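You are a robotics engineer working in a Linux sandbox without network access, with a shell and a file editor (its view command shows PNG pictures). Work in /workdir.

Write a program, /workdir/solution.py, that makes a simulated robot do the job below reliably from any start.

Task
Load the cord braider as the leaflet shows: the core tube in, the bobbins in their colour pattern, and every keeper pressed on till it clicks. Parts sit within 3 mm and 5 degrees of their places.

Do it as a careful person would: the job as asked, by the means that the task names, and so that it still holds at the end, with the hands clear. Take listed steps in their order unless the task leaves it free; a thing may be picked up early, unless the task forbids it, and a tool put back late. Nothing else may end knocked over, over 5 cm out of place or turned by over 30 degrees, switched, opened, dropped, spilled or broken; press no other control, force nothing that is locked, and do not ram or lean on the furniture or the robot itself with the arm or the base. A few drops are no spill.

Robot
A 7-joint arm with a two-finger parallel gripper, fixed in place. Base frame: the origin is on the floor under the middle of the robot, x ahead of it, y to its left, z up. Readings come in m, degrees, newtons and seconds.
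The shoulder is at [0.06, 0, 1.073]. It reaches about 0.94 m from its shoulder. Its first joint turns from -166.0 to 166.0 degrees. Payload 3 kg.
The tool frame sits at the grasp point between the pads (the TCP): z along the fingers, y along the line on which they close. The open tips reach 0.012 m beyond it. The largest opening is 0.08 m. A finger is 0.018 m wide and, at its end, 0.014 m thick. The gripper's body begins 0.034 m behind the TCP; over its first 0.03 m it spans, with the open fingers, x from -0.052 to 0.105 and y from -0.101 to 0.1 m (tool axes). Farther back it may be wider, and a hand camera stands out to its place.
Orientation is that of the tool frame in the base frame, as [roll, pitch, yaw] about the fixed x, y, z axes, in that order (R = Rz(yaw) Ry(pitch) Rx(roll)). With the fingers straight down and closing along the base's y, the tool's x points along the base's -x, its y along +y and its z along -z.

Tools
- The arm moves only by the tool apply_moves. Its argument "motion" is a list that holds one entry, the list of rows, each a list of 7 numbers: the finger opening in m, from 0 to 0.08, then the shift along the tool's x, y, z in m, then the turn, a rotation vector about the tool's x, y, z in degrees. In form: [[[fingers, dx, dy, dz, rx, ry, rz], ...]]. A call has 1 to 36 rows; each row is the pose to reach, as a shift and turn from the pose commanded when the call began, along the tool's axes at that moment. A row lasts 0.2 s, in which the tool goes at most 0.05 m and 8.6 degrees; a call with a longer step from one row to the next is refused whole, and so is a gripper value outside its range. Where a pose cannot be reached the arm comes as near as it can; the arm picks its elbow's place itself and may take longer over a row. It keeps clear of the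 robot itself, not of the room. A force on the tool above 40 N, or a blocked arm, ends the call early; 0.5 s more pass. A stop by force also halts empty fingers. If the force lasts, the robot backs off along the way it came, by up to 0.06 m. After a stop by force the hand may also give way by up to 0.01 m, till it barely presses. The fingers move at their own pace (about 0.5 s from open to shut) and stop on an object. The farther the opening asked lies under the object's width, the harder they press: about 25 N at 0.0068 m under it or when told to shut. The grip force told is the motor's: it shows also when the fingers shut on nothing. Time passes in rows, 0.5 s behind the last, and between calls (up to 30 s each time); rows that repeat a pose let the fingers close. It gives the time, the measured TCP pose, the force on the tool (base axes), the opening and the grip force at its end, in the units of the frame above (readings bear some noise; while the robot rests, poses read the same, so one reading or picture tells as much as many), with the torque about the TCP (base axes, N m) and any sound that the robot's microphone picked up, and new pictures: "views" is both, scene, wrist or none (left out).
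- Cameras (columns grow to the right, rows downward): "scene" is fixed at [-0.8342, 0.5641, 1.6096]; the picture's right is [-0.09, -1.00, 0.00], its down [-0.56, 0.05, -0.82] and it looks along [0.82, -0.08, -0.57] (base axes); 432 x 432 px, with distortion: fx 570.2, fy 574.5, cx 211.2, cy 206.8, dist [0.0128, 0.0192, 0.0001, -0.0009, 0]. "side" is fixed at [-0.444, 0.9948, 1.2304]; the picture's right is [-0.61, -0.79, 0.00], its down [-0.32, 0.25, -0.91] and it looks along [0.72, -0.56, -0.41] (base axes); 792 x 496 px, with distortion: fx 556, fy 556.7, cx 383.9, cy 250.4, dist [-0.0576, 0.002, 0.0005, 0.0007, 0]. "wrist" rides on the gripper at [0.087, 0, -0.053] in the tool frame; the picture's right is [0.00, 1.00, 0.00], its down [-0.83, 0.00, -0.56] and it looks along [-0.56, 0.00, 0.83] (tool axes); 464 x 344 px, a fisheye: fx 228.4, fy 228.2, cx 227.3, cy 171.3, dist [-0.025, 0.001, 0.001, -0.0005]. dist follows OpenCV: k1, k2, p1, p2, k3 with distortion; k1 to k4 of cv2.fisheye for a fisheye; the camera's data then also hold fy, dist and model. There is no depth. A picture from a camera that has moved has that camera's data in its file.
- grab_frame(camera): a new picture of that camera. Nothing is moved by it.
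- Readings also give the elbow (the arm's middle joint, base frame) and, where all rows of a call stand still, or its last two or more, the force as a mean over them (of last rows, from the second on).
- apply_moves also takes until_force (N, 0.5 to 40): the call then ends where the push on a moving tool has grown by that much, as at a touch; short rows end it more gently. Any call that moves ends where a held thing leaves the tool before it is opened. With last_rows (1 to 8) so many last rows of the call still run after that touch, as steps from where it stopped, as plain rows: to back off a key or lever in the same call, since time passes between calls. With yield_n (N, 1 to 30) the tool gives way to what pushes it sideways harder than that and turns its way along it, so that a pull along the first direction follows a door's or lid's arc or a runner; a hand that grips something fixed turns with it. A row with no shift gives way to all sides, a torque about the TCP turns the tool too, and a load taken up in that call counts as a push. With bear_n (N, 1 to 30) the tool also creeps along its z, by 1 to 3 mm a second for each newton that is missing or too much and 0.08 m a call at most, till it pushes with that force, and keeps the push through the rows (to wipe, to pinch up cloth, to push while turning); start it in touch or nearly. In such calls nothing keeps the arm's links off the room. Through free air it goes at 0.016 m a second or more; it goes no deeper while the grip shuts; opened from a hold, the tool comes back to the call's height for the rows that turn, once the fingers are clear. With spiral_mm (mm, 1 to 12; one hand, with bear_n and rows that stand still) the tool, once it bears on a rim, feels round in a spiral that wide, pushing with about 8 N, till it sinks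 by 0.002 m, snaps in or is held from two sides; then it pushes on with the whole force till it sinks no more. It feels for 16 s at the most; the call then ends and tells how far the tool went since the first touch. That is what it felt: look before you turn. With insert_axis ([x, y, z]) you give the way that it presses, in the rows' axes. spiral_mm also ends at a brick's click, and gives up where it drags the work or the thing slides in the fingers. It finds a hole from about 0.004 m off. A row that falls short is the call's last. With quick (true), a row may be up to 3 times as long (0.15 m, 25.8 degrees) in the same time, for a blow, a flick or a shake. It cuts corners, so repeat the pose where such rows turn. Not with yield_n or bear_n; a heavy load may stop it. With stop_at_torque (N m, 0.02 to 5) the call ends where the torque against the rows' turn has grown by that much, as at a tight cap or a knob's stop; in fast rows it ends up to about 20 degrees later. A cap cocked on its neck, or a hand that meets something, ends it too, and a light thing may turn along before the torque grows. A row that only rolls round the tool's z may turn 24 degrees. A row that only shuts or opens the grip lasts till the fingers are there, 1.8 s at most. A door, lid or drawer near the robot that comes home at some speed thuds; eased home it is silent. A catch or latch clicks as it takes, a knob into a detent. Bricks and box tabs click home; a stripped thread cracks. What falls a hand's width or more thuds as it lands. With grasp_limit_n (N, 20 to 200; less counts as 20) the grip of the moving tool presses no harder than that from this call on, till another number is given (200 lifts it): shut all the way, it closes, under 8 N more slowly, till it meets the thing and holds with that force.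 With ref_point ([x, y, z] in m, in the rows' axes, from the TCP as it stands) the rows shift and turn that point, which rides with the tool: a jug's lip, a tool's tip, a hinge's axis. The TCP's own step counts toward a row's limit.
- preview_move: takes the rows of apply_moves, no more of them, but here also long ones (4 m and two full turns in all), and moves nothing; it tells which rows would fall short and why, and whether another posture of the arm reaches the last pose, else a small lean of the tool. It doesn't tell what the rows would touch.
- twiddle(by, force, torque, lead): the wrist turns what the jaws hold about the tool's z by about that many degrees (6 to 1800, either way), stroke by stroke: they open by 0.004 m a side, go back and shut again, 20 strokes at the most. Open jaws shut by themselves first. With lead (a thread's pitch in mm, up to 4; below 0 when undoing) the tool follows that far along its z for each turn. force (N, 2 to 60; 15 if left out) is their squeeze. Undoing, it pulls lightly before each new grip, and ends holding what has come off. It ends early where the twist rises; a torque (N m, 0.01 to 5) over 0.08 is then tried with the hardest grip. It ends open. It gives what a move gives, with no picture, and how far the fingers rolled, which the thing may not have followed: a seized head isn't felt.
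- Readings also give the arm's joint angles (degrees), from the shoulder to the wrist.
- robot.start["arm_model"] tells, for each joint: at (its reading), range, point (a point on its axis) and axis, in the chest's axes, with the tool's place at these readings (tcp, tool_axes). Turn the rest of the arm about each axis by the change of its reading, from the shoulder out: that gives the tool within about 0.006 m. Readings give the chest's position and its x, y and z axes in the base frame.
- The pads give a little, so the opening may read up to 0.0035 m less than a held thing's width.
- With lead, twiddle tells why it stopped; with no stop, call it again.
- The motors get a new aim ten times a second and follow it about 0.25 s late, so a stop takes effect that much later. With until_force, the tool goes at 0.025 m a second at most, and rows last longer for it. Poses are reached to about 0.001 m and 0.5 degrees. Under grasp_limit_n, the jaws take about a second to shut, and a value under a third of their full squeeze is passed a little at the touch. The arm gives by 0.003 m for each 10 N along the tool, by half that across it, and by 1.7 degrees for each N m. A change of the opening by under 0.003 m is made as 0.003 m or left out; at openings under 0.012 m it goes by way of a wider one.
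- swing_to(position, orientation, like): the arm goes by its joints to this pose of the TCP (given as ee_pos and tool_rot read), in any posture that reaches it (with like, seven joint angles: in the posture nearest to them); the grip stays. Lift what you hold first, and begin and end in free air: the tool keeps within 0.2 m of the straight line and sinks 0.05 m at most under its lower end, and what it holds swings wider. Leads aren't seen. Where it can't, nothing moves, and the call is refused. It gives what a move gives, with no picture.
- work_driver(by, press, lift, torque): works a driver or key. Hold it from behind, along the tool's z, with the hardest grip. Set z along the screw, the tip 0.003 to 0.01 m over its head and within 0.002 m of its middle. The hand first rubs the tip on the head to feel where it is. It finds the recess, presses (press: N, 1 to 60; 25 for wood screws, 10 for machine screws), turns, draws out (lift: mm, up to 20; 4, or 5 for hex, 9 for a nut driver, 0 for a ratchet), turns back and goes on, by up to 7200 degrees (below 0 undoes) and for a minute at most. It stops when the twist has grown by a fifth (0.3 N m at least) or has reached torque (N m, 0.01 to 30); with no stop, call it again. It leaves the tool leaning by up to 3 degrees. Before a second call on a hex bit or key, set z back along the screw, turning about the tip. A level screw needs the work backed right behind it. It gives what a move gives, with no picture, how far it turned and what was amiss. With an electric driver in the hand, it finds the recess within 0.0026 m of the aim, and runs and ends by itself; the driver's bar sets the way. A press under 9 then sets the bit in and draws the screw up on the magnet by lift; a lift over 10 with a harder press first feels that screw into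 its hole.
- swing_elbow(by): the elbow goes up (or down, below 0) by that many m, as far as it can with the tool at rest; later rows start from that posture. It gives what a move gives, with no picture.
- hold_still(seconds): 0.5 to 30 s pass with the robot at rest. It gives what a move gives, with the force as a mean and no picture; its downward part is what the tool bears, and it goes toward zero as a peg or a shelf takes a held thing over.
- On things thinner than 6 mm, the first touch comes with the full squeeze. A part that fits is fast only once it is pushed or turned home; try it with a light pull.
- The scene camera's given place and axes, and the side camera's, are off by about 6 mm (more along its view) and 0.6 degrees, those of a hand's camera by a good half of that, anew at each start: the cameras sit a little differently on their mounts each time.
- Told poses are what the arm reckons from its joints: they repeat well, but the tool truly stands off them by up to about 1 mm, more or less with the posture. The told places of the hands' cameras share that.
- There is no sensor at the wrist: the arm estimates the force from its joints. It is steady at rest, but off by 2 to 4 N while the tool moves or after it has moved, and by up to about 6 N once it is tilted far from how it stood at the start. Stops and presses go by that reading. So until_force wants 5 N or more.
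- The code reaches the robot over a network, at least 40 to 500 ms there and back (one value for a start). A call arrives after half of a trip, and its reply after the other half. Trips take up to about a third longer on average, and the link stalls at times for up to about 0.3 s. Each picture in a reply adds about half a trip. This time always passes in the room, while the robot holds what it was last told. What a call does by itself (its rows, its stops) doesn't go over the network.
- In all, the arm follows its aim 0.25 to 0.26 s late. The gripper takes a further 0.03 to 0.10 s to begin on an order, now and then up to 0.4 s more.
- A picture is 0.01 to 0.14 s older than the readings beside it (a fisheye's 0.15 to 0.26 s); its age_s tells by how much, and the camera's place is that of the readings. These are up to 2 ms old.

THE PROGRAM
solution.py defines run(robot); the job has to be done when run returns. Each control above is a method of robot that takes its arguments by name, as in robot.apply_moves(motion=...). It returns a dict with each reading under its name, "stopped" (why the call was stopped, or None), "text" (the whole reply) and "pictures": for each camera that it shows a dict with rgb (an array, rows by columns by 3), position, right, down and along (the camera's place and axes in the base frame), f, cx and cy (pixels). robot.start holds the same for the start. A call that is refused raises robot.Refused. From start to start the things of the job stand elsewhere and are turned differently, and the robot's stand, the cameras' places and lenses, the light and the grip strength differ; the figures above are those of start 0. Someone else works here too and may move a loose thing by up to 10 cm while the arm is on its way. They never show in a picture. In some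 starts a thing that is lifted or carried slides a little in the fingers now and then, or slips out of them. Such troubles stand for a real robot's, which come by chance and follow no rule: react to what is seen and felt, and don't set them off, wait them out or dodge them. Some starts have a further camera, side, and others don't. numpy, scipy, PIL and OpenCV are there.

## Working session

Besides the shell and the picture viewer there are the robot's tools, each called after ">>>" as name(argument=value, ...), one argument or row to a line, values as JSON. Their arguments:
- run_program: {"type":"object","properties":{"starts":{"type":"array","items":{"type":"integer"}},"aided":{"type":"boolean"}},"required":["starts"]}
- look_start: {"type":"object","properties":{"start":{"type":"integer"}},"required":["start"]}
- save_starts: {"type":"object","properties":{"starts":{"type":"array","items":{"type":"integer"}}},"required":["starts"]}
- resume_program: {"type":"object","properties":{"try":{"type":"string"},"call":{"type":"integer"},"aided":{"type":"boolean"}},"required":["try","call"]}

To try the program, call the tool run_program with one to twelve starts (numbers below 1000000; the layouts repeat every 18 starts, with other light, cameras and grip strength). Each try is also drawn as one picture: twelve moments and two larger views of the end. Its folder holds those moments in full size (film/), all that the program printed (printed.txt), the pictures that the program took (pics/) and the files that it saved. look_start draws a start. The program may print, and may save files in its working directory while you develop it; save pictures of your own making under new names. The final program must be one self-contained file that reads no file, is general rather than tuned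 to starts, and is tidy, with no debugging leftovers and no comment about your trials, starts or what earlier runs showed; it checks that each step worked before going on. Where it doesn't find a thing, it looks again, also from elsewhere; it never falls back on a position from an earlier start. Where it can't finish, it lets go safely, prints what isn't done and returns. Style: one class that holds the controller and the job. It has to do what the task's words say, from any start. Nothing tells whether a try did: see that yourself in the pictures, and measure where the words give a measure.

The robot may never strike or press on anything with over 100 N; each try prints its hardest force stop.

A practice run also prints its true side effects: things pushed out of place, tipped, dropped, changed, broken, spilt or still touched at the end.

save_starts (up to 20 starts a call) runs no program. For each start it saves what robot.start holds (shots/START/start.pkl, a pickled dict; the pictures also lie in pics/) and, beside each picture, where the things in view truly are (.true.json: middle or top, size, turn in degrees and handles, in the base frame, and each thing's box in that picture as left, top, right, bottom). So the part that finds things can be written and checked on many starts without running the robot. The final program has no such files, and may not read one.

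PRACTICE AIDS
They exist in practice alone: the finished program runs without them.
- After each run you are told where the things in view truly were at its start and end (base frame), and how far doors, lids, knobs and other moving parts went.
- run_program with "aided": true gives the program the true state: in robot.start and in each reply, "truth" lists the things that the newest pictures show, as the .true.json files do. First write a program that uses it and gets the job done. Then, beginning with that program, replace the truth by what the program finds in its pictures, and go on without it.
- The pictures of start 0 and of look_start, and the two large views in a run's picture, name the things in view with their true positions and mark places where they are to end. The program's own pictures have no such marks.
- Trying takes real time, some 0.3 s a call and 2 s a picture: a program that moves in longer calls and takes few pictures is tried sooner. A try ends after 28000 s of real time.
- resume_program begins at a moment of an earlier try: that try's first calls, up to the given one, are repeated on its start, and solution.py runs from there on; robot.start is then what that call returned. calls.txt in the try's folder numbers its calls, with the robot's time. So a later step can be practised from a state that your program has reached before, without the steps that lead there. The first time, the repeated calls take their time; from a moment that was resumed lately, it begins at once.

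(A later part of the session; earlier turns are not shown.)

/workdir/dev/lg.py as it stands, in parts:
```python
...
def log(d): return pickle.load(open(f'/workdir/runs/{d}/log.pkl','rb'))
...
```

```bash
cd /workdir/dev; cat src/a_head.py src/g_plan.py
```

```text
"""Loads a cord braider as its leaflet shows: the core tube, the bobbins, the keepers.

Lengths are in metres, angles in degrees. A pose of the hand is (x, y, z, yaw, pitch): the jaws
close level, the hand's camera looks along yaw, and pitch tips the fingers that way. "North" is
the side of the braider with the yellow drive box, which is on top in the leaflet's plan view.
"""
from contextlib import suppress
from types import SimpleNamespace as Record

import cv2
import numpy as np
from scipy.spatial import cKDTree
from scipy.spatial.transform import Rotation

UP = np.array([0.0, 0.0, 1.0])

# The braider. Heights count from the top of its eight horn gears.
BENCH_GUESS = 0.74
GEARS_OVER_BENCH = 0.0433
GEAR_RING, GEAR_RADIUS, GEAR_HOLE = 0.085, 0.0312, 0.0037
DECK_RADIUS = 0.130
BUSH_RADIUS, BUSH_TOP, BUSH_FLOOR = 0.0148, 0.0044, -0.0253
SPINDLE_RINGS, SPINDLE_RADIUS, SPINDLE_TOP = (0.1075, 0.0625), 0.004, 0.077
CARRIER_RADIUS, CARRIER_TOP = 0.0173, 0.0127
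DRIVE_BOX = ((0.115, -0.04, -GEARS_OVER_BENCH), (0.164, 0.04, -0.002))
LUGS = [((-0.011, y, -GEARS_OVER_BENCH), (0.011, y + 0.022, -0.035)) for y in (-0.152, 0.13)]
COMPASS = ("north", "north-west", "west", "south-west", "south", "south-east", "east", "north-east")

# The leaflet, an A3 sheet that leans back on the bench.
SHEET_WIDTH, SHEET_HEIGHT, SHEET_LEAN = 0.42, 0.297, 26
PLAN_VIEW = (-0.072, 0.063)  # from the sheet's lower right corner

# What a pixel shows.
OTHER, BENCH, RED, YELLOW, WOOD, GREY, BLIND = range(7)

# The loose things: the labels of their pixels, their shape, how far above the middle they are
# gripped, and from how much of a slant they still settle when let go.
BOBBIN = dict(radius=0.0176, length=0.0522, rounding=0.0002, grip_height=0.018, steady=12)
KINDS = {
    "holder": Record(labels=[WOOD, YELLOW], radius=0.02, length=0.02, rounding=0.001),
    "tube": Record(name="core tube", labels=[YELLOW], radius=0.007, length=0.07, rounding=0.001,
                   grip_height=0.034, steady=2),
    "red": Record(name="red bobbin", labels=[RED], **BOBBIN),
    "gold": Record(name="gold bobbin", labels=[YELLOW], **BOBBIN),
    "white": Record(name="white bobbin", labels=[GREY], **BOBBIN),
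    "keeper": Record(name="keeper", labels=[GREY], radius=0.0103, length=0.0168, rounding=0.0015,
                     grip_height=0.0074, steady=22),
}
# The shares of an outline that have to be in view, on an edge, of the part's colour within, and
# of the bench's without.
EVIDENCE = {"any": (0.55, 0.6, 0.7, 0.4), "holder": (0.55, 0.45, 0.7, 0.4),
            "tube": (0.75, 0.6, 0.5, 0.6)}
UPRIGHT, LYING, UPSIDE_DOWN = range(3)
LYING_TURNS = np.arange(0, 180, 15)
KEEPER_DEPTH = 0.010

# Places to look over the bench from: north and west of the braider, and the view's turn from north.
LOOKOUTS = ((0.1, -0.3, -60), (-0.03, -0.33, 0), (0.12, 0, 180), (0.1, 0.3, 90), (-0.03, 0.35, 0))
MAP_STEP, SEARCH_STEP = 0.01, 0.0025

# The robot.
OPEN, FINGER_WIDTH, FINGER_TIP, FINGER_BOXES = 0.08, 0.018, 0.012, 4
CAMERA_PLACE = np.array([0.087, 0.0, -0.053])
WRIST_BEHIND, WRIST_ASIDE, WRIST_RADIUS = 0.207, 0.088, 0.062
WRIST_NEAREST, WRIST_FARTHEST = 0.215, 0.712  # from the shoulder
TWISTS = np.arange(-105, 196, 5.0)  # of the hand, from looking straight away from the shoulder
ROW_SHIFT, ROW_TURN, ROWS_PER_CALL = 0.04, 7.5, 36

# How the hand works. A pose's cost is a length: the room that would make up for its drawbacks.
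TOUCH = 8  # newtons
ROOM_NEEDED, ROOM_WANTED, TRAVEL_ROOM, TIP_ROOM = 0.002, 0.008, 0.012, 0.0025
SLIDE_ALLOWED = 0.0035
GRIP_SHIFTS = np.array([(0, 0, 0), (5, 0, 0), (-5, 0, 0), (0, 8, 0), (0, -8, 0),
                        (11, 0, 7), (-11, 0, 7)]) / 1000  # ahead, aside and up
RELEASE_GAP, HOVER = 0.008, 0.01
ATTEMPTS = 16

    # Planning round obstacles

    def wall_distances(self):
        """A map of how far it is to where the bench gives way, on its far sides, to the unknown."""
        unknown = np.uint8((self.open_bench() == 0) & ~self.behind_sheet(self.floor, 0.02))
        unknown = cv2.morphologyEx(unknown, cv2.MORPH_OPEN, disc(0.04 / MAP_STEP))
        inward = unit((self.shoulder - self.floor) * [1, 1, 0])
        bench_before = np.mean([self.map_value(self.floor_seen, self.floor + step * inward)
                                for step in np.arange(0.02, 0.2, 0.02)], 0) > 0.3
        walls = unknown & cv2.dilate(unknown & bench_before, disc(0.08 / MAP_STEP))
        return (cv2.distanceTransform(1 - walls, cv2.DIST_L2, 5) - 0.5) * MAP_STEP

    def obstacles(self, ignoring=()):
        loose = [part_surface(part) for part in without(self.parts, ignoring)]
        points = np.vstack([self.sheet_points(), *self.braider_solids(), *loose])
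        return Record(things=cKDTree(points), walls=self.wall_distances())

    def wrist_balls(self, pose):
        """The middles of balls that make up the wrist: its centre, its sides and the forearm."""
        fingers = tool_axes(*pose[3:])[:, 2]
        flange = pose[:3] - WRIST_BEHIND * fingers
        hinge = unit(np.cross(fingers, (self.shoulder - flange) * [1, 1, 0]))
        wrist = flange + WRIST_ASIDE * np.cross(hinge, fingers)
        forearm = self.shoulder - wrist
        return wrist + np.array([0 * hinge, -0.07 * hinge, 0.07 * hinge, 0.12 * forearm])

    def wall_gap(self, pose, boxes, obstacles):
        corners = boxes[:, grid(*[(0, 1)] * 3), range(3)].reshape(-1, 3) @ tool_axes(*pose[3:]).T
        return min(self.map_value(obstacles.walls, pose[:3] + corners).min(),
                   self.map_value(obstacles.walls, self.wrist_balls(pose)).min() - WRIST_RADIUS)

    def clearance(self, pose, boxes, obstacles):
        """How far the wrist and these boxes on the tool stay off things; negative out of reach."""
        place, tool, balls = pose[:3], tool_axes(*pose[3:]), self.wrist_balls(pose)
        reach = balls[0] - self.shoulder
        if np.linalg.norm(reach[:2]) < WRIST_NEAREST or np.linalg.norm(reach) > WRIST_FARTHEST:
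            return -1
        room = min(place[2] + lowest(boxes[FINGER_BOXES:], tool) - self.bench,
                   min(*obstacles.things.query(balls)[0], *balls[:, 2] - self.bench) - WRIST_RADIUS)
        if room < 0:
            return room
        x, y, z = local = np.float32(tool.T @ obstacles.things.data.T - (place @ tool)[:, None])
        near = local[:, (np.abs(x) < 0.14) & (np.abs(y) < 0.13) & (np.abs(z + 0.1) < 0.2)]
        low, high = np.float32(boxes).transpose(1, 0, 2)[..., None]
        beyond = np.maximum(np.maximum(low - near, near - high), 0)
        return min(room, np.sqrt((beyond ** 2).sum(1).min(initial=1)),
                   self.wall_gap(pose, boxes, obstacles))

    def ways_to(self, goal):
        """Routes up, across and down to the goal that keep clear, the lowest first.

        They may pass as close to a wall as their ends lie.
        """
        start, obstacles = self.pose(), self.obstacles()
        boxes = hand_boxes(max(self.grip, self.reading["opening"]))
        if self.held:
            shape = part_points(self.held.kind, self.held.middle, self.held.axis)
            boxes = np.vstack([boxes, [[shape.min(0), shape.max(0)]]])
        gap = min(self.wall_gap(end, boxes, obstacles) for end in (start, goal))
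        obstacles.walls += max(0, TRAVEL_ROOM + 0.001 - gap)
        hanging = KINDS[self.held.kind].length if self.held else FINGER_TIP
        least = max(goal[2], self.bench + KINDS["tube"].length + TRAVEL_ROOM + hanging)
        for height in least + np.arange(0, 0.22, 0.025):
            first, last = raised(start, max(0, height - start[2])), raised(goal, height - goal[2])
            at_ease = [self.from_polar(0.46, *self.polar(end)[1:]) for end in (first, last)]
            for across in ([first, last], [first, *at_ease, last]):
                if all(self.clearance(pose, boxes, obstacles) > TRAVEL_ROOM
                       for pose in self.route(across)):
                    yield [*across, goal]

    def travel(self, goal, *then):
        """Goes round everything known to the goal, if the arm can go on from there as well."""
        self.mend_posture()
        for _, stops in zip(range(3), self.ways_to(goal)):
            if self.reachable([*stops, *then]):
                return self.move(*stops)
        return False

    def view_from(self, pose):
        """Observes from a pose that is well clear of things; gives the picture, or None."""
        self.grip = OPEN
        clear = self.clearance(pose, hand_boxes(OPEN), self.obstacles()) > 1.5 * TRAVEL_ROOM
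        return self.observe() if clear and self.travel(pose) else None

    def strain(self, poses):
        """Costs for poses that twist the wrist far, or leave it too little bend to steer with."""
        radius, _, height, twist, pitch = self.polar(poses.T)
        outward, sideways, _ = pitch * heading(twist).T
        bend = 110 * radius + 130 * (height - self.shoulder[2]) - 1.6 * outward
        off_middle = np.abs(twist - TWISTS.mean())
        costs = (1e-6 * off_middle + 0.001 * (off_middle > 115)
                 + 0.0001 * np.maximum(0, 0.6 * np.abs(sideways) - bend))
        return np.where(off_middle < np.ptp(TWISTS) / 2 + 1, costs, np.inf)

    def best_pose(self, poses, openings, costs, failed, ignoring=()):
        """The pose that is best for its cost, room, strain and earlier failures, or None."""
        costs = costs + self.strain(poses) + 0.005 * sum(alike(poses, pose) for pose in failed)
        openings = np.broadcast_to(openings, len(poses))
        usable = np.flatnonzero(np.isfinite(costs) & (openings <= OPEN))
        best, obstacles = None, self.obstacles(ignoring)
        for i in usable[np.argsort(costs[usable])]:
            if best and best.cost <= costs[i]:
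                break
            room = self.clearance(poses[i], hand_boxes(openings[i]), obstacles)
            cost = costs[i] + max(0, ROOM_WANTED - room) + 0.02 * max(0, 0.025 - room)
            if room > ROOM_NEEDED and (not best or cost < best.cost):
                best = Record(index=i, pose=poses[i], opening=openings[i], room=room, cost=cost)
        return best

    def go_above(self, poses, opening, costs, height, failed):
        """Brings the hand this high over the best pose that the arm reaches; gives that pose."""
        carrying = bool(self.held)
        costs = costs + 2e-6 * np.abs(self.polar(poses.T)[3] - self.polar(self.pose())[3])
        for _ in range(8):
            best = self.best_pose(poses, opening, costs, failed)
            if not best or self.holding() != carrying:
                break
            if self.travel(raised(best.pose, height), best.pose):
                self.note("above", best.pose, best.room, len(failed))
                return best.pose
            failed.append(best.pose)
        return None

    def all_twists(self, place, pitch=0.0, offset=np.zeros(3)):
        """The poses at this pitch that bring a point, given in tool axes, to the place."""
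        poses = np.array([self.above(place, place[2], twist, pitch) for twist in TWISTS])
        poses[:, :3] -= tool_axes(poses[:, 3], poses[:, 4]) @ offset
        return poses

    def best_grasp(self, part, ignoring=()):
        """The best way to take a part, or None.

        A part that does not stand upright is taken with the hand tipped far over its top end,
        so that tipping the hand the other way stands it up. Where there is no room for that, it
        is taken in any way, to be laid down where there is.
        """
        shape, lie = KINDS[part.kind], posture(part.axis)
        yaws = self.all_twists(part.middle)[:, 3]
        if lie == LYING:
            turns = np.add.outer([0, 90, 180, 270], [0, -12, 12, -24, 24])
            yaws = direction(part.axis) + turns.ravel()
        yaw, pitch, gap, shift = grid(yaws, np.arange(-50, 51, 5), (0.012, 0.007),
                                      range(len(GRIP_SHIFTS))).reshape(-1, 4).T
        ahead, aside, up = GRIP_SHIFTS[shift.astype(int)].T
        along, across = heading(yaw) @ part.axis, heading(yaw + 90) @ part.axis
        by_ends, skew = np.abs(across) > 0.7, np.minimum(np.abs(along), np.abs(across))
        widths = np.where(by_ends, shape.length, 2 * shape.radius)
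        openings = (widths + FINGER_WIDTH * skew) / np.sqrt(1 - skew ** 2) + gap + 2 * np.abs(aside)
        places = part.middle + (ahead * heading(yaw).T + aside * heading(yaw + 90).T).T
        places[:, 2] += up
        turning = ((pitch <= -45) | (pitch >= 25)) & (shift == 0) & part.ends_known
        if lie == LYING:
            under_hand = -np.sign(pitch * along) * ~by_ends
            places += np.outer(under_hand, part.axis) * min(0.4 * shape.length, shape.grip_height)
            turning &= (skew < 0.1) & (under_hand > 0 if part.kind == "keeper" else ~by_ends)
        else:
            places += shape.grip_height * UP
        tips = lowest(hand_boxes(OPEN)[:FINGER_BOXES], tool_axes(yaw, pitch))
        places[:, 2] = np.maximum(places[:, 2], self.bench + TIP_ROOM - tips)
        poses = np.column_stack([places, yaw, pitch])
        costs = 0.0001 * np.abs(pitch) + 0.001 * (pitch != 0) + 0.001 * by_ends + 0.01 * skew
        if lie != UPRIGHT:
            costs = np.where(turning, 0.0005 * (pitch > -50) + 0.0015 * (pitch > 0), costs + 0.005)
        costs += 0.0015 * (gap < 0.01) + 0.4 * (np.abs(ahead) + np.abs(aside))
        costs -= 0.0004 * alike(poses, self.pose(), 4)
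        costs[(up > 0) & ((ahead * pitch >= 0) | (np.abs(ahead) > 0.7 * shape.radius))] = np.inf
        grasp = self.best_pose(poses, openings, costs, part.failed, [part, *ignoring])
        if grasp:
            i = grasp.index
            grasp.width, grasp.by_ends, grasp.turning = widths[i], by_ends[i], turning[i]
            grasp.exact = lie == UPRIGHT and aside[i] == up[i] == 0
        return grasp

    def free_spots(self):
        """Places on the open bench within easy reach, with costs for little room and a long way."""
        radius = np.linalg.norm((self.floor - self.shoulder)[..., :2], axis=2)
        inland = cv2.erode(self.open_bench(), disc(0.07 / MAP_STEP)) > 0
        spots = self.floor[::2, ::2][(inland & (radius > 0.38) & (radius < 0.7))[::2, ::2]]
        obstacles = self.obstacles()
        room = np.minimum(cKDTree(obstacles.things.data[:, :2]).query(spots[:, :2])[0],
                          self.map_value(obstacles.walls, spots))
        way = np.linalg.norm(spots - self.held.origin[:3], axis=1)
        costs = 0.05 * np.maximum(0, 0.13 - room) + 0.003 * way + 0.01 * (way < 0.06)
        chosen = []
        for i in np.argsort(costs):
            if room[i] > 0.04 and all(np.linalg.norm(spots[i] - spots[j]) > 0.05 for j in chosen):
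                chosen.append(i)
        return [(spots[i], costs[i]) for i in chosen[:10]]

    def restings(self):
        """Pitches at which the held part can be let go on the bench, its height then, and costs."""
        held, shape = self.held, KINDS[self.held.kind]
        found = []
        for pitch in np.arange(-70.0, 51, 5):
            tool = tool_axes(0.0, pitch)
            rise = np.clip(tool[2] @ held.axis, -1, 1)
            angle = np.degrees(np.arccos(rise if held.kind == "keeper" else abs(rise)))
            lie = round(angle / 90)
            slant = abs(angle - 90 * lie)
            foot = (part_points(held.kind, held.middle, held.axis) @ tool[2]).min()
            drop = max(0, foot - lowest(hand_boxes(OPEN), tool) + TIP_ROOM)
            if slant <= shape.steady and drop < 0.004:
                cost = 0.05 * lie + 0.0008 * slant + drop + 0.00002 * abs(pitch)
                found.append((pitch, tool[2] @ held.middle - foot + drop, cost))
        return found
```

```bash
cd /workdir/dev; cat src/h_hand.py; sed -n '1,/def survey/p' src/z_job.py
```

```text
    # Handling one part

    def held_in_room(self):
        place, axes = self.tool()
        return place + axes @ self.held.middle, axes @ self.held.axis

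    def holding(self):
        """Whether a part is still between the jaws."""
        if self.held and self.reading["opening"] < 0.6 * self.held.width:
            self.note("lost", self.held.kind, self.pose(), self.reading["stopped"])
            self.held = None
        return bool(self.held)

    def sits_true(self):
        """Whether a picture shows the held part as it was taken; if it has slid, notes where to."""
        held, cam = self.held, self.developed(self.snapshot())
        (middle, axis), (x, y, z) = self.held_in_room(), cam.tool.T
        fit = max((fit_outline(cam, held.kind, middle + slide * x, axis,
                               [0.002 * x, 0.0005 * y, 0.0004 * z], [4 * y])
                   for slide in np.arange(-0.012, 0.013, 0.002)), key=lambda fit: fit.merit)
        foot_slide = (fit.middle - middle - KINDS[held.kind].length / 2 * (fit.axis - axis)) @ x
        self.note("sits", held.kind, fit.merit, foot_slide)
        seen, slid = fit.merit > 0.45, abs(foot_slide) > SLIDE_ALLOWED
        if seen and slid:
            held.middle, held.axis = (fit.middle - cam.place) @ cam.tool, fit.axis @ cam.tool
        return seen and not slid

    def lower_to(self, pose):
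        """Comes down to a pose, the last stretch slowly; tells whether it got there unhindered."""
        return (self.move(raised(pose, 0.008), until_force=TOUCH)
                and self.nudge(pose[:3] - self.pose()[:3], rows=5, until_force=TOUCH)
                and np.linalg.norm((self.pose() - pose)[:3]) < 0.004)

    def take(self, pose, opening, *widths):
        """Shuts the jaws at a pose right below; gives which of these widths they hold, or None."""
        self.grip = opening
        self.move(raised(pose, self.pose()[2] - pose[2]))
        if not self.lower_to(pose):
            self.note("in the way", (self.pose() - pose)[:3], self.reading["stopped"])
            return None
        self.set_grip(0)
        self.note("took", widths, self.reading["opening"], (self.pose() - pose)[:3])
        for width in widths:
            if -0.003 < self.reading["opening"] - width < 0.0025:
                return width
        self.set_grip(opening)
        return None

    def look_down_at(self, part):
        """Takes a picture with the camera right over a part, where nothing can hide it."""
        self.grip = OPEN
        poses = self.all_twists(np.array([*part.middle[:2], self.bench + 0.235]), -15, CAMERA_PLACE)
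        part.in_view = False
        if self.go_above(poses, OPEN, 0, 0, []) is not None:
            self.observe()
        self.note("looked down", part.kind, part.middle, part.axis, part.in_view, part.seen, part.gone)
        return part.in_view

    def look_closely(self, part):
        """Brings the hand over a part till fresh pictures bear out the grasp; gives it, or None."""
        looked = from_above = False
        for _ in range(8):
            grasp = self.best_grasp(part)
            if not grasp:
                break
            self.note("grasp", part.kind, part.middle, part.axis, part.ends_known, grasp.pose[3:], grasp.opening, grasp.room, grasp.cost, grasp.turning and posture(part.axis) > 0, looked)
            if looked and alike(grasp.pose, self.pose(), 12, 0.012):
                return grasp
            self.grip, looked = grasp.opening, False
            view = raised(grasp.pose, max(0.055, self.bench + 0.1 - grasp.pose[2]))
            if self.travel(view, grasp.pose):
                self.observe()
                looked = from_above or (part.in_view and part.seen > 0.85)
                if not looked and not part.gone:
                    from_above = self.look_down_at(part)
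                if part.gone or not (looked or from_above):
                    part.failed.append(grasp.pose)
                    self.note("unconfirmed", part.gone)
                    break
            else:
                self.note("unreachable")
                part.failed.append(grasp.pose)
        return None

    def pick(self, part):
        """Takes a part off the bench; tells whether it is held."""
        grasp, shape = self.look_closely(part), KINDS[part.kind]
        if not grasp:
            part.doubts += 1
            return False
        view = self.pose()
        width = self.take(grasp.pose, grasp.opening, grasp.width, 2 * shape.radius, shape.length)
        if width:
            place, axes = self.tool()
            axis = unit(part.axis @ axes * ([0, 1, 0] if grasp.by_ends else [1, 0, 1]))
            self.held = Record(kind=part.kind, middle=(part.middle - place) @ axes * [1, 0, 1],
                               axis=axis, width=width, origin=grasp.pose,
                               exact=grasp.exact and width == grasp.width)
            self.parts = without(self.parts, [part])
        else:
            part.failed.append(grasp.pose)
            part.range = 1.0
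        self.move(raised(grasp.pose, view[2] - grasp.pose[2]))
        return self.holding()

    def let_go(self, rise):
        self.set_grip(min(OPEN, self.held.width + RELEASE_GAP))
        self.held = None
        self.move(raised(self.pose(), rise))

    def put_down(self):
        """Sets the held part on a free spot, upright if it can, or else back where it was."""
        held, failed = self.held, []
        poses, costs = [held.origin[None]], [[0.2]]
        for spot, spot_cost in self.free_spots():
            for pitch, height, cost in self.restings():
                poses.append(self.all_twists(spot + height * UP, pitch, held.middle))
                costs.append([spot_cost + cost] * len(TWISTS))
        for _ in range(3):
            pose = self.go_above(np.vstack(poses), min(OPEN, held.width + RELEASE_GAP),
                                 np.concatenate(costs), 0.075, failed)
            if pose is not None:
                self.lower_to(pose)
                if self.holding() and self.pose()[2] < pose[2] + 0.008:
                    self.note("put down", held.kind, *self.held_in_room(), self.pose() - pose, self.reading["stopped"])
                    self.let_go(0.08)
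                    self.observe()
                    return
                failed.append(pose)
                self.move(raised(pose, 0.075))
            if not self.holding():
                return
        raise RuntimeError(f"no place was found to put down a {KINDS[held.kind].name}")

    def enter(self, pose, depth):
        """Eases the held part into the mouth that lies this far over a pose, feeling round."""
        for shift in np.vstack([np.zeros(3), circle(0.0015, 4)]):
            hover = raised(pose, depth + HOVER) + [*shift, 0, 0]
            self.settle(hover)
            free = self.nudge(-(HOVER + 0.006) * UP, rows=10)
            self.note("enter", free, (self.pose() - raised(hover, -HOVER - 0.006))[:3], self.force())
            if not self.holding():
                break
            if free and self.pose()[2] < pose[2] + depth - 0.003:
                return True
            self.move(hover)
        return False

    def insert(self, seat):
        """Sets the held part on its spindle or in the bush; tells whether it is felt there."""
        held, depth = self.held, seat.depth - seat.drop
        pitch = np.degrees(np.arctan2(-held.axis[0], -held.axis[2]))
        poses = self.all_twists(seat.middle + seat.drop * UP, pitch, held.middle)
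        pose = self.go_above(poses, held.width + RELEASE_GAP, 0, depth + HOVER, seat.failed)
        if pose is not None and self.sits_true() and self.enter(pose, depth):
            self.move(pose, until_force=1.5 * TOUCH)
            self.note("seat", (self.pose() - pose)[:3], self.force())
            if self.holding() and self.pose()[2] < pose[2] + min(0.009, 0.7 * depth):
                return True
        if self.holding():
            seat.failed += [] if pose is None else [pose]
            return False
        for pose in poses[alike(poses, self.pose(), 3, 0.01)][:1]:
            self.move(raised(pose, depth + HOVER))
            if self.take(pose, held.width + RELEASE_GAP, held.width):
                self.held = held
        return self.holding()

    def press(self, seat):
        """Presses a keeper with the shut fingertips, step by step; tells whether it has clicked."""
        self.grip = 0
        top = seat.middle + (KINDS["keeper"].length / 2 + FINGER_TIP) * UP
        pose = self.go_above(self.all_twists(top + 0.008 * UP), 0, 0, 0.015, [])
        if pose is not None and self.settle(pose):
            self.nudge(np.zeros(3))
            rest = self.force()
            self.nudge(-0.009 * UP, rows=8)
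            for _ in range(12):
                clicked = self.clicks > seat.clicks
                give_way = 0.00008 * (self.force() - rest) * [1, 1, 0]
                if not self.nudge(give_way - 0.002 * UP, rows=2) or clicked:
                    break
            self.note("press", self.clicks - seat.clicks, _, self.force() - rest, self.pose()[:3] - top, self.reading["stopped"])
            self.nudge(0.03 * UP, rows=3)
        return self.clicks > seat.clicks

    # The job

    def seat(self, kind, index=None):
        """Where a part belongs, how deep it goes on or in, and how far above that it is let go."""
        if kind == "tube":
            foot, depth, drop = self.centre + BUSH_FLOOR * UP, BUSH_TOP - BUSH_FLOOR, 0.004
        elif kind == "keeper":
            foot = self.spindle(index) + (SPINDLE_TOP - CARRIER_TOP - KEEPER_DEPTH) * UP
            depth, drop = KEEPER_DEPTH, 0.002
        else:
            foot, depth, drop = self.spindle(index), SPINDLE_TOP - CARRIER_TOP, 0.001
        where = "in the bush" if index is None else f"on the {COMPASS[index]} spindle"
        return Record(kind=kind, middle=foot + KINDS[kind].length / 2 * UP, axis=UP, depth=depth,
                      drop=drop, name=f"{KINDS[kind].name} {where}", failed=[], done=False)

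    def all_found(self):
        """Whether a loose part is known for each empty seat."""
        kinds = [seat.kind for seat in without(self.seats, self.mounted)]
        return all(len(self.trusted(kind)) >= kinds.count(kind) for kind in kinds)

    def choose(self, kind):
        """The part to take next: the handiest of this kind, else one in its way, or None."""
        parts = self.trusted(kind) or self.known(kind)
        best, least = None, np.inf
        for part in nearest_first(parts, self.centre):
            grasp = self.best_grasp(part)
            if grasp and grasp.cost + 0.003 * len(part.failed) < least:
                best, least = part, grasp.cost + 0.003 * len(part.failed)
            if least < 0.001:
                break
        if best:
            return best
        for part in parts:
            part.doubts += not self.look_down_at(part)
            others = [other for other in without(self.parts, [part, *self.known("holder")])
                      if np.linalg.norm(other.middle - part.middle) < 0.15]
            if self.best_grasp(part):
                return part
            if others and self.best_grasp(part, others):
                return next(filter(self.best_grasp, nearest_first(others, part.middle)), None)
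        return None

    def fetch(self, kind):
        """Tries for a part of this kind; tells whether one is now held upright and true."""
        part = self.choose(kind)
        if part and self.pick(part):
            if part.kind == kind and self.held.exact:
                return True
            self.put_down()
        return False

    def mount(self, seat):
        """Puts a part into its seat, looking for whatever goes astray on the way."""
        vain_searches = 0
        for _ in range(ATTEMPTS):
            if vain_searches < 2:
                vain_searches += not self.search(lambda: self.trusted(seat.kind))
            elif not self.known(seat.kind):
                raise RuntimeError(f"no {KINDS[seat.kind].name} was found")
            seat.clicks = self.clicks
            if self.fetch(seat.kind) and self.insert(seat):
                self.let_go(0.03 if seat.kind == "keeper" else 0.07)
                self.mounted.append(seat)
                seat.done = seat.kind != "keeper" or any(self.press(seat) for _ in range(3))
                return
            if self.holding():
                self.put_down()
            self.search(self.all_found, 1)
        raise RuntimeError(f"the {seat.name} could not be put in place")

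    def shut_in(self, keeper):
        """Whether a keeper would be hard to take from beside the loaded braider, and is not yet."""
        movable = without(self.parts, self.known("holder"))
        self.mounted = self.seats
        later = self.best_grasp(keeper, movable)
        self.mounted = []
        if later and later.cost < 0.005:
            return False
        now = self.best_grasp(keeper)
        self.note("shut in?", keeper.middle, later and (later.cost, later.pose[3:]), now and (now.cost, now.pose[3:]))
        return bool(now) and (not later or now.cost < later.cost - 0.0015)

    def free_keepers(self):
        """Moves those keepers into the open that the bobbins would shut in."""
        for _ in range(6):
            keeper = next(filter(self.shut_in, self.known("keeper")), None)
            if not keeper:
                return
            if self.pick(keeper):
                self.put_down()
            self.search(self.all_found, 1)

    def survey(self):
```

```bash
cd /workdir/dev; cat src/e_parts.py
```

```text
    # Keeping track of the bench and the loose parts

    def braider_solids(self):
        body = [column_points(DECK_RADIUS, -GEARS_OVER_BENCH, 0), box_points(*DRIVE_BOX, 0.004)]
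        body += [box_points(*lug, 0.005) for lug in LUGS]
        return ([self.on_braider(points) for points in body] + self.carriers()
                + [part_surface(part) for part in self.mounted])

    def learn_colours(self, shots):
        """Takes the camera's colour cast from the steel gears, and learns the bench's colour."""
        def colour_at(local, hiding):
            points, colours = self.on_braider(local), []
            for cam in (self.developed(shot, hiding) for shot in shots):
                seen = labels_at(cam, points) != BLIND
                colours.append(sample(cam.rgb, project(cam, points))[seen])
            return np.median(np.vstack(colours), 0)

        gears = circle(GEAR_RING, 8)[:, None] + circle(GEAR_RADIUS / 2, 8)
        steel = colour_at(gears.reshape(-1, 3), self.carriers())
        bench = colour_at(circle(0.17, 90) - GEARS_OVER_BENCH * UP, self.braider_solids())
        self.white_balance = np.float32(steel.mean() / steel)
        self.bench_chroma = chroma(bench * self.white_balance)

    def bench_grid(self, around, span, step):
        offsets = np.arange(-span, span, step)
        return grid(around[0] + offsets, around[1] + offsets, [self.bench])[:, :, 0]

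    def open_bench(self):
        """The map's cells where the bench was seen or is only hidden by something small."""
        seen = self.floor_seen | (np.linalg.norm(self.floor - self.centre, axis=2) < 0.17)
        return cv2.morphologyEx(np.uint8(seen), cv2.MORPH_CLOSE, disc(0.04 / MAP_STEP))

    def map_value(self, layer, points):
        cells = (points[..., :2] - self.floor[0, 0, :2]) / MAP_STEP
        return sample(np.float32(layer), cells[..., ::-1])

    def standing_guesses(self, cam, floor):
        """Places where a part's colour fills its upper and lower end, with the bench all round."""
        layers = {height: labels_at(cam, floor + height * UP)
                  for height in {0} | {shape.length for shape in KINDS.values()}}
        for kind, shape in KINDS.items():
            cells = shape.radius / SEARCH_STEP
            core, ring = disc(cells - 0.5), disc(cells + 3) - np.pad(disc(cells + 1), 2)
            filled = around = 0
            for layer in (layers[0], layers[shape.length]):
                own, bench = np.float32(np.isin(layer, shape.labels)), np.float32(layer == BENCH)
                filled += cv2.filter2D(own - bench, -1, core / core.sum() / 2)
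                around += cv2.filter2D(bench, -1, ring / ring.sum() / 2)
            score = cv2.GaussianBlur(filled + around, (0, 0), 0.5)
            peaks = score == cv2.dilate(score, core)
            for foot in floor[peaks & (filled > 0.25) & (around > 0.2)]:
                yield kind, foot + shape.length / 2 * UP, [UP]

    def patch_guesses(self, cam, floor, explained):
        """Patches of a part's colour and size that are not yet explained, standing or lying."""
        rest = Record(**vars(cam))
        solids = [part_points(part.kind, part.middle, part.axis) for part in explained]
        rest.labels = np.where(silhouettes(cam, solids, 2), BLIND, cam.labels)
        for kind, shape in KINDS.items():
            if kind != "holder":
                layer = floor + shape.radius * UP
                own = np.float32(np.isin(labels_at(rest, layer), shape.labels))
                fine, coarse = (cv2.GaussianBlur(own, (0, 0), blur * shape.length / SEARCH_STEP)
                                for blur in (0.25, 0.6))
                peaks = fine - coarse == cv2.dilate(fine - coarse, disc(shape.radius / SEARCH_STEP))
                for middle in layer[peaks & (fine - coarse > 0.1)]:
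                    sight = cam.eye - middle
                    yield kind, middle + sight / sight[2] * (shape.length / 2 - shape.radius), [UP]
                    if np.linalg.norm(sight) < 0.36 + 2 * shape.length:
                        yield kind, middle, heading(LYING_TURNS)

    def sighting(self, cam, kind, middle, axes):
        """A part fitted near this place, from the likeliest of these axes, or None."""
        if (self.behind_sheet(middle) or self.map_value(cam.open_bench, middle[None])[0] < 0.5
                or labels_at(cam, middle) == BLIND or np.linalg.norm(middle - cam.eye) > 0.55):
            return None

        def overlap(axis):
            inside, outside = (labels_at(cam, outline(cam, part_points(kind, middle, axis, by))[0])
                               for by in (0.002, -0.002))
            return share(inside, *KINDS[kind].labels) + share(outside, BENCH)

        lying = posture(axes[0]) == LYING
        fits = [fit_outline(cam, kind, middle, axis, 0.01 * np.eye(3)[:2], [20 * UP] * int(lying),
                            (6, 4, 2, 2) if lying else (3, 2, 2))
                for axis in sorted(axes, key=overlap)[-3:] if overlap(axis) > 0.6]
        fits = [fit for fit in fits if self.believable(cam, fit)]
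        return max(fits, key=lambda fit: fit.merit, default=None)

    def believable(self, cam, part):
        """Whether a fitted outline lies on edges, with the part's colour in it, bench outside."""
        shape = KINDS[part.kind]
        if GREY in shape.labels:
            core, around = (np.median(sample(cam.brightness, project(cam, outline(
                cam, part_points(part.kind, part.middle, part.axis, shrink))[0])))
                for shrink in (0.004, -0.008))
            if (core > 0.95 * around) != (part.kind == "white"):
                return False
        if part.kind == "holder" and share(part.inside, WOOD) < 0.25:
            return False
        seen, support, colour, bench = EVIDENCE.get(part.kind, EVIDENCE["any"])
        return (part.seen > seen and part.support > support and share(part.outside, BENCH) > bench
                and share(part.inside, *shape.labels) > colour)

    def detect(self, cam):
        """The parts on the bench in this picture; of rival readings of a patch, the best counts."""
        cam.open_bench = self.open_bench()
        floor = self.bench_grid(cam.place, 1.3 * (cam.eye[2] - self.bench), SEARCH_STEP)
        rivals = []

        def consider(guess, known_range=None):
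            part = self.sighting(cam, *guess)
            if part:
                part.merit += 0.3 * part.range * abs(part.axis[2])
                if known_range:
                    part.merit += max(0.25 * (known_range < 0.8 * part.range), 1 - part.seen)
                rivals.append(part)

        for part in self.parts:
            consider((part.kind, part.middle, [part.axis]), part.range)
        for guess in self.standing_guesses(cam, floor):
            consider(guess)
        for holder in [part for part in rivals if part.kind == "holder"]:
            rise = (KINDS["tube"].length - KINDS["holder"].length) / 2
            tube = fit_outline(cam, "tube", holder.middle + rise * UP, UP, 0.0003 * np.eye(3)[:2])
            if tube.seen > 0.55 and tube.support > 0.35 and share(tube.inside, YELLOW) > 0.4:
                tube.merit = holder.merit + 1
                rivals.append(tube)
        for guess in self.patch_guesses(cam, floor, [part for part in rivals if part.merit > 0.95]):
            consider(guess)
        found, claimed = [], np.zeros(cam.labels.shape, bool)
        for part in sorted(rivals, key=lambda part: -part.merit):
            patch = silhouettes(cam, [part_points(part.kind, part.middle, part.axis)])
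            if (claimed & patch).sum() < 0.6 * patch.sum():
                claimed |= patch
                found.append(self.best_posture(cam, part))
        return found

    def best_posture(self, cam, part):
        """Tries a near keeper that fits poorly on its side as well, lying in any direction."""
        if part.kind != "keeper" or part.merit > 0.95 or part.range > 0.26:
            return part
        middle = np.array([*part.middle[:2], self.bench + KINDS["keeper"].radius])
        fits = [self.sighting(cam, "keeper", middle, [axis]) for axis in heading(LYING_TURNS)]
        return max([part, *filter(None, fits)], key=lambda fit: fit.merit)

    def tell_ends(self, cam, part):
        """Turns a keeper's axis to its closed end, if the picture shows an end well enough."""
        part.ends_known = part.kind != "keeper"
        sight = (cam.eye - part.middle) / part.range
        facing = part.axis * np.sign(part.axis @ sight)
        if part.kind == "keeper" and part.range < 0.26 and facing @ sight > 0.42:
            end = part.middle + KINDS["keeper"].length / 2 * facing
            ring = circle(1, 16) @ axes_along(facing)
            hole, rim = (sample(cam.brightness, project(cam, end + radius * ring))
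                         for radius in (0.002, 0.007))
            part.axis = -facing if hole.min() < 0.65 * np.median(rim) else facing
            part.ends_known = True

    def observe(self, shot=None):
        """Brings the map and the list of loose parts up to date with a picture."""
        hiding = self.braider_solids()
        if self.held:
            hiding.append(part_points(self.held.kind, *self.held_in_room(), shrink=-0.002))
        cam = self.developed(shot or self.snapshot(), hiding)
        self.floor_seen |= labels_at(cam, self.floor) == BENCH
        for part in self.parts:
            core = part_points(part.kind, part.middle, part.axis, KINDS[part.kind].radius / 2)
            part.in_view, part.gone = False, (labels_at(cam, core) == BENCH).mean() > 0.5
        self.parts = [part for part in self.parts if not part.gone]
        for new in self.detect(cam):
            self.tell_ends(cam, new)
            self.remember(new)
        present = [part for part in self.parts if part.in_view and part.kind != "holder"]
        for part in without(self.parts, present + self.known("holder")):
            part.gone = any(np.linalg.norm((part.middle - other.middle)[:2]) < 0.8 * (
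                KINDS[part.kind].radius + KINDS[other.kind].radius) for other in present)
        self.parts = [part for part in self.parts if not part.gone]
        return cam

    def remember(self, new):
        """Files a sighting; it replaces a farther or an outdated one of the same part."""
        shape = KINDS[new.kind]
        for part in self.known(new.kind):
            gap, likeness = np.linalg.norm(part.middle - new.middle), part.axis @ new.axis
            if gap < shape.radius / 2 and abs(likeness) < 0.9 and new.seen < min(0.85, part.seen):
                return  # a half-hidden outline does not show that a part has toppled
            if gap < max(1.6 * shape.radius, shape.length / 2):
                changed = gap > 0.002 + 0.012 * (new.range + part.range) or abs(likeness) < 0.9
                if not changed and (new.kind != "keeper" or not new.ends_known):
                    new.axis, new.ends_known = new.axis * np.sign(likeness), part.ends_known
                if changed or new.range < part.range + 0.03 or new.ends_known > part.ends_known:
                    vars(part).update(vars(new))
                part.in_view = True
                return
        self.parts.append(Record(**vars(new), in_view=True, gone=False, failed=[], doubts=0))

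    def known(self, kind):
        return [part for part in self.parts if part.kind == kind]

    def trusted(self, kind):
        return [part for part in self.known(kind) if part.doubts < 2]

    def look_over(self, place, height, twist):
        """Looks down from this height over the gears at a place, or from as near as it can."""
        radius, bearing, *_ = self.polar(np.array([*place, 0, 0]))
        view = bearing, self.centre[2] + height, np.clip(twist, -80, 170), -10
        for radius in np.arange(np.clip(radius, 0.35, 0.70), 0.345, -0.06)[:3]:
            if self.view_from(self.from_polar(radius, *view)):
                return

    def search(self, enough, count=None):
        """Looks down from here, then from so many places round about, until enough() holds."""
        here = self.pose()[:3]
        places = self.floor[::16, ::16][self.open_bench()[::16, ::16] > 0]
        places = places[np.linalg.norm((places - self.shoulder)[:, :2], axis=1) < 0.85]
        places = [here, *places[np.argsort(np.linalg.norm(places - here, axis=1))][:count]]
        twist = self.polar(self.pose())[3]
        views = ((0.18, twist), (0.13, twist + 150 * np.sign(TWISTS.mean() - twist)))
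        for first in range(0, len(places), 4):
            for view in views:
                for place in places[first:first + 4]:
                    if enough():
                        return True
                    self.note("search", place, view)
                    self.look_over(place, *view)
        return bool(enough())
```

```bash
cd /workdir/dev; grep -h "elbow" ../runs/02[123]_start*/notes.txt | awk '{print $3,$4}' | sort -k2,2g | awk '{a[NR]=$0} END{print NR; for(i=1;i<=8;i++)print a[i]; print "..."; for(i=NR-14;i<=NR;i++)print a[i]}'; python3 - <<'E'
from lg import *
rows=[]
for d in sorted(glob.glob('/workdir/runs/02[123]_start*/log.pkl')):
    name=d.split('/')[-2]
    L=log(name); o=L[0][2]
    sh=np.add(o['chest position'],o['arm_model']['point'][0])
    def aside(o):
        p=np.array(o['ee_pos']); b=np.arctan2(p[1]-sh[1],p[0]-sh[0]); return np.array([-np.sin(b),np.cos(b),0])@(np.array(o['elbow'])-sh)
    ap=[(i,x[2]) for i,x in enumerate(L) if x[0]=='apply_moves' and 'elbow' in x[2]]
    A=np.array([aside(o) for i,o in ap]); J=np.array([o['joint angles'] for i,o in ap]); E=np.array([o['elbow'][2] for i,o in ap])
    short=[i for i,o in ap if 'out of reach' in o['text'] or 'approached' in o['text']]
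    print(name,'cal aside',np.abs(A[:12]).max().round(3),'all',np.abs(A).max().round(3),'j2 min',J[:,1].min(),'elbow z min',E.min(),'short',short[:10])
E
```

```text
51
-0.0947 -0.0754
-0.084 -0.0651
-0.0886 -0.0649
-0.0808 -0.0638
-0.087 -0.0629
-0.0877 -0.0611
-0.1709 -0.05
-0.0929 -0.0392
...
0.0808 0.0607
0.0849 0.0611
0.1075 0.0621
0.0829 0.064
0.0867 0.066
0.0852 0.0668
0.0872 0.0673
0.0856 0.0712
0.2815 0.2815
0.2815 0.2815
0.2815 0.2815
0.2815 0.2815
0.2815 0.2815
0.2815 0.2815
0.2815 0.2815
021_start53 cal aside 0.027 all 0.196 j2 min -46.8 elbow z min 1.082 short [272, 273, 449, 450]
021_start54 cal aside 0.03 all 0.104 j2 min -19.6 elbow z min 1.058 short []
021_start55 cal aside 0.03 all 0.061 j2 min -10.2 elbow z min 1.073 short []
021_start56 cal aside 0.023 all 0.069 j2 min -16.9 elbow z min 1.0849 short []
021_start57 cal aside 0.037 all 0.071 j2 min -7.7 elbow z min 1.0841 short []
021_start58 cal aside 0.039 all 0.147 j2 min -23.5 elbow z min 1.0708 short []
021_start59 cal aside 0.013 all 0.113 j2 min -21.9 elbow z min 1.0609 short []
021_start60 cal aside 0.078 all 0.086 j2 min -17.9 elbow z min 1.0939 short []
021_start61 cal aside 0.111 all 0.118 j2 min -45.4 elbow z min 1.233 short []
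021_start62 cal aside 0.066 all 0.096 j2 min -20.7 elbow z min 1.104 short []
021_start63 cal aside 0.013 all 0.095 j2 min -22.3 elbow z min 1.0821 short []
021_start64 cal aside 0.068 all 0.104 j2 min -13.7 elbow z min 1.076 short []
022_start53 cal aside 0.026 all 0.086 j2 min -28.9 elbow z min 1.0831 short []
022_start65 cal aside 0.028 all 0.12 j2 min -16.3 elbow z min 1.0781 short []
022_start66 cal aside 0.017 all 0.103 j2 min -7.7 elbow z min 1.0569 short []
022_start67 cal aside 0.021 all 0.094 j2 min -19.6 elbow z min 1.0871 short []
022_start68 cal aside 0.083 all 0.104 j2 min -33.4 elbow z min 1.118 short []
022_start69 cal aside 0.082 all 0.111 j2 min -36.6 elbow z min 1.1702 short []
022_start70 cal aside 0.03 all 0.114 j2 min -3.0 elbow z min 1.0429 short []
022_start71 cal aside 0.037 all 0.075 j2 min -27.9 elbow z min 1.0801 short []
022_start72 cal aside 0.012 all 0.096 j2 min -19.4 elbow z min 1.056 short []
022_start73 cal aside 0.068 all 0.089 j2 min -9.2 elbow z min 1.0683 short []
022_start74 cal aside 0.034 all 0.078 j2 min -16.1 elbow z min 1.0789 short []
022_start79 cal aside 0.164 all 0.164 j2 min -57.8 elbow z min 1.2481 short []
023_start75 cal aside 0.052 all 0.093 j2 min -5.8 elbow z min 1.0818 short []
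023_start76 cal aside 0.022 all 0.193 j2 min -25.8 elbow z min 1.064 short []
023_start77 cal aside 0.01 all 0.103 j2 min -19.0 elbow z min 1.0629 short []
023_start78 cal aside 0.028 all 0.046 j2 min -16.6 elbow z min 1.096 short []
023_start80 cal aside 0.046 all 0.089 j2 min -18.1 elbow z min 1.1029 short []
023_start81 cal aside 0.044 all 0.075 j2 min -15.1 elbow z min 1.0849 short []
023_start82 cal aside 0.284 all 0.284 j2 min -91.3 elbow z min 1.1151 short [1, 3, 5, 7, 9, 11, 13, 15, 17, 19]
023_start83 cal aside 0.015 all 0.055 j2 min -14.9 elbow z min 1.0761 short []
023_start84 cal aside 0.044 all 0.134 j2 min -18.6 elbow z min 1.0227 short []
023_start85 cal aside 0.024 all 0.083 j2 min -20.4 elbow z min 1.0799 short []
023_start86 cal aside 0.029 all 0.104 j2 min -31.1 elbow z min 1.0979 short []
023_start87 cal aside 0.06 all 0.083 j2 min -35.7 elbow z min 1.22 short []
```

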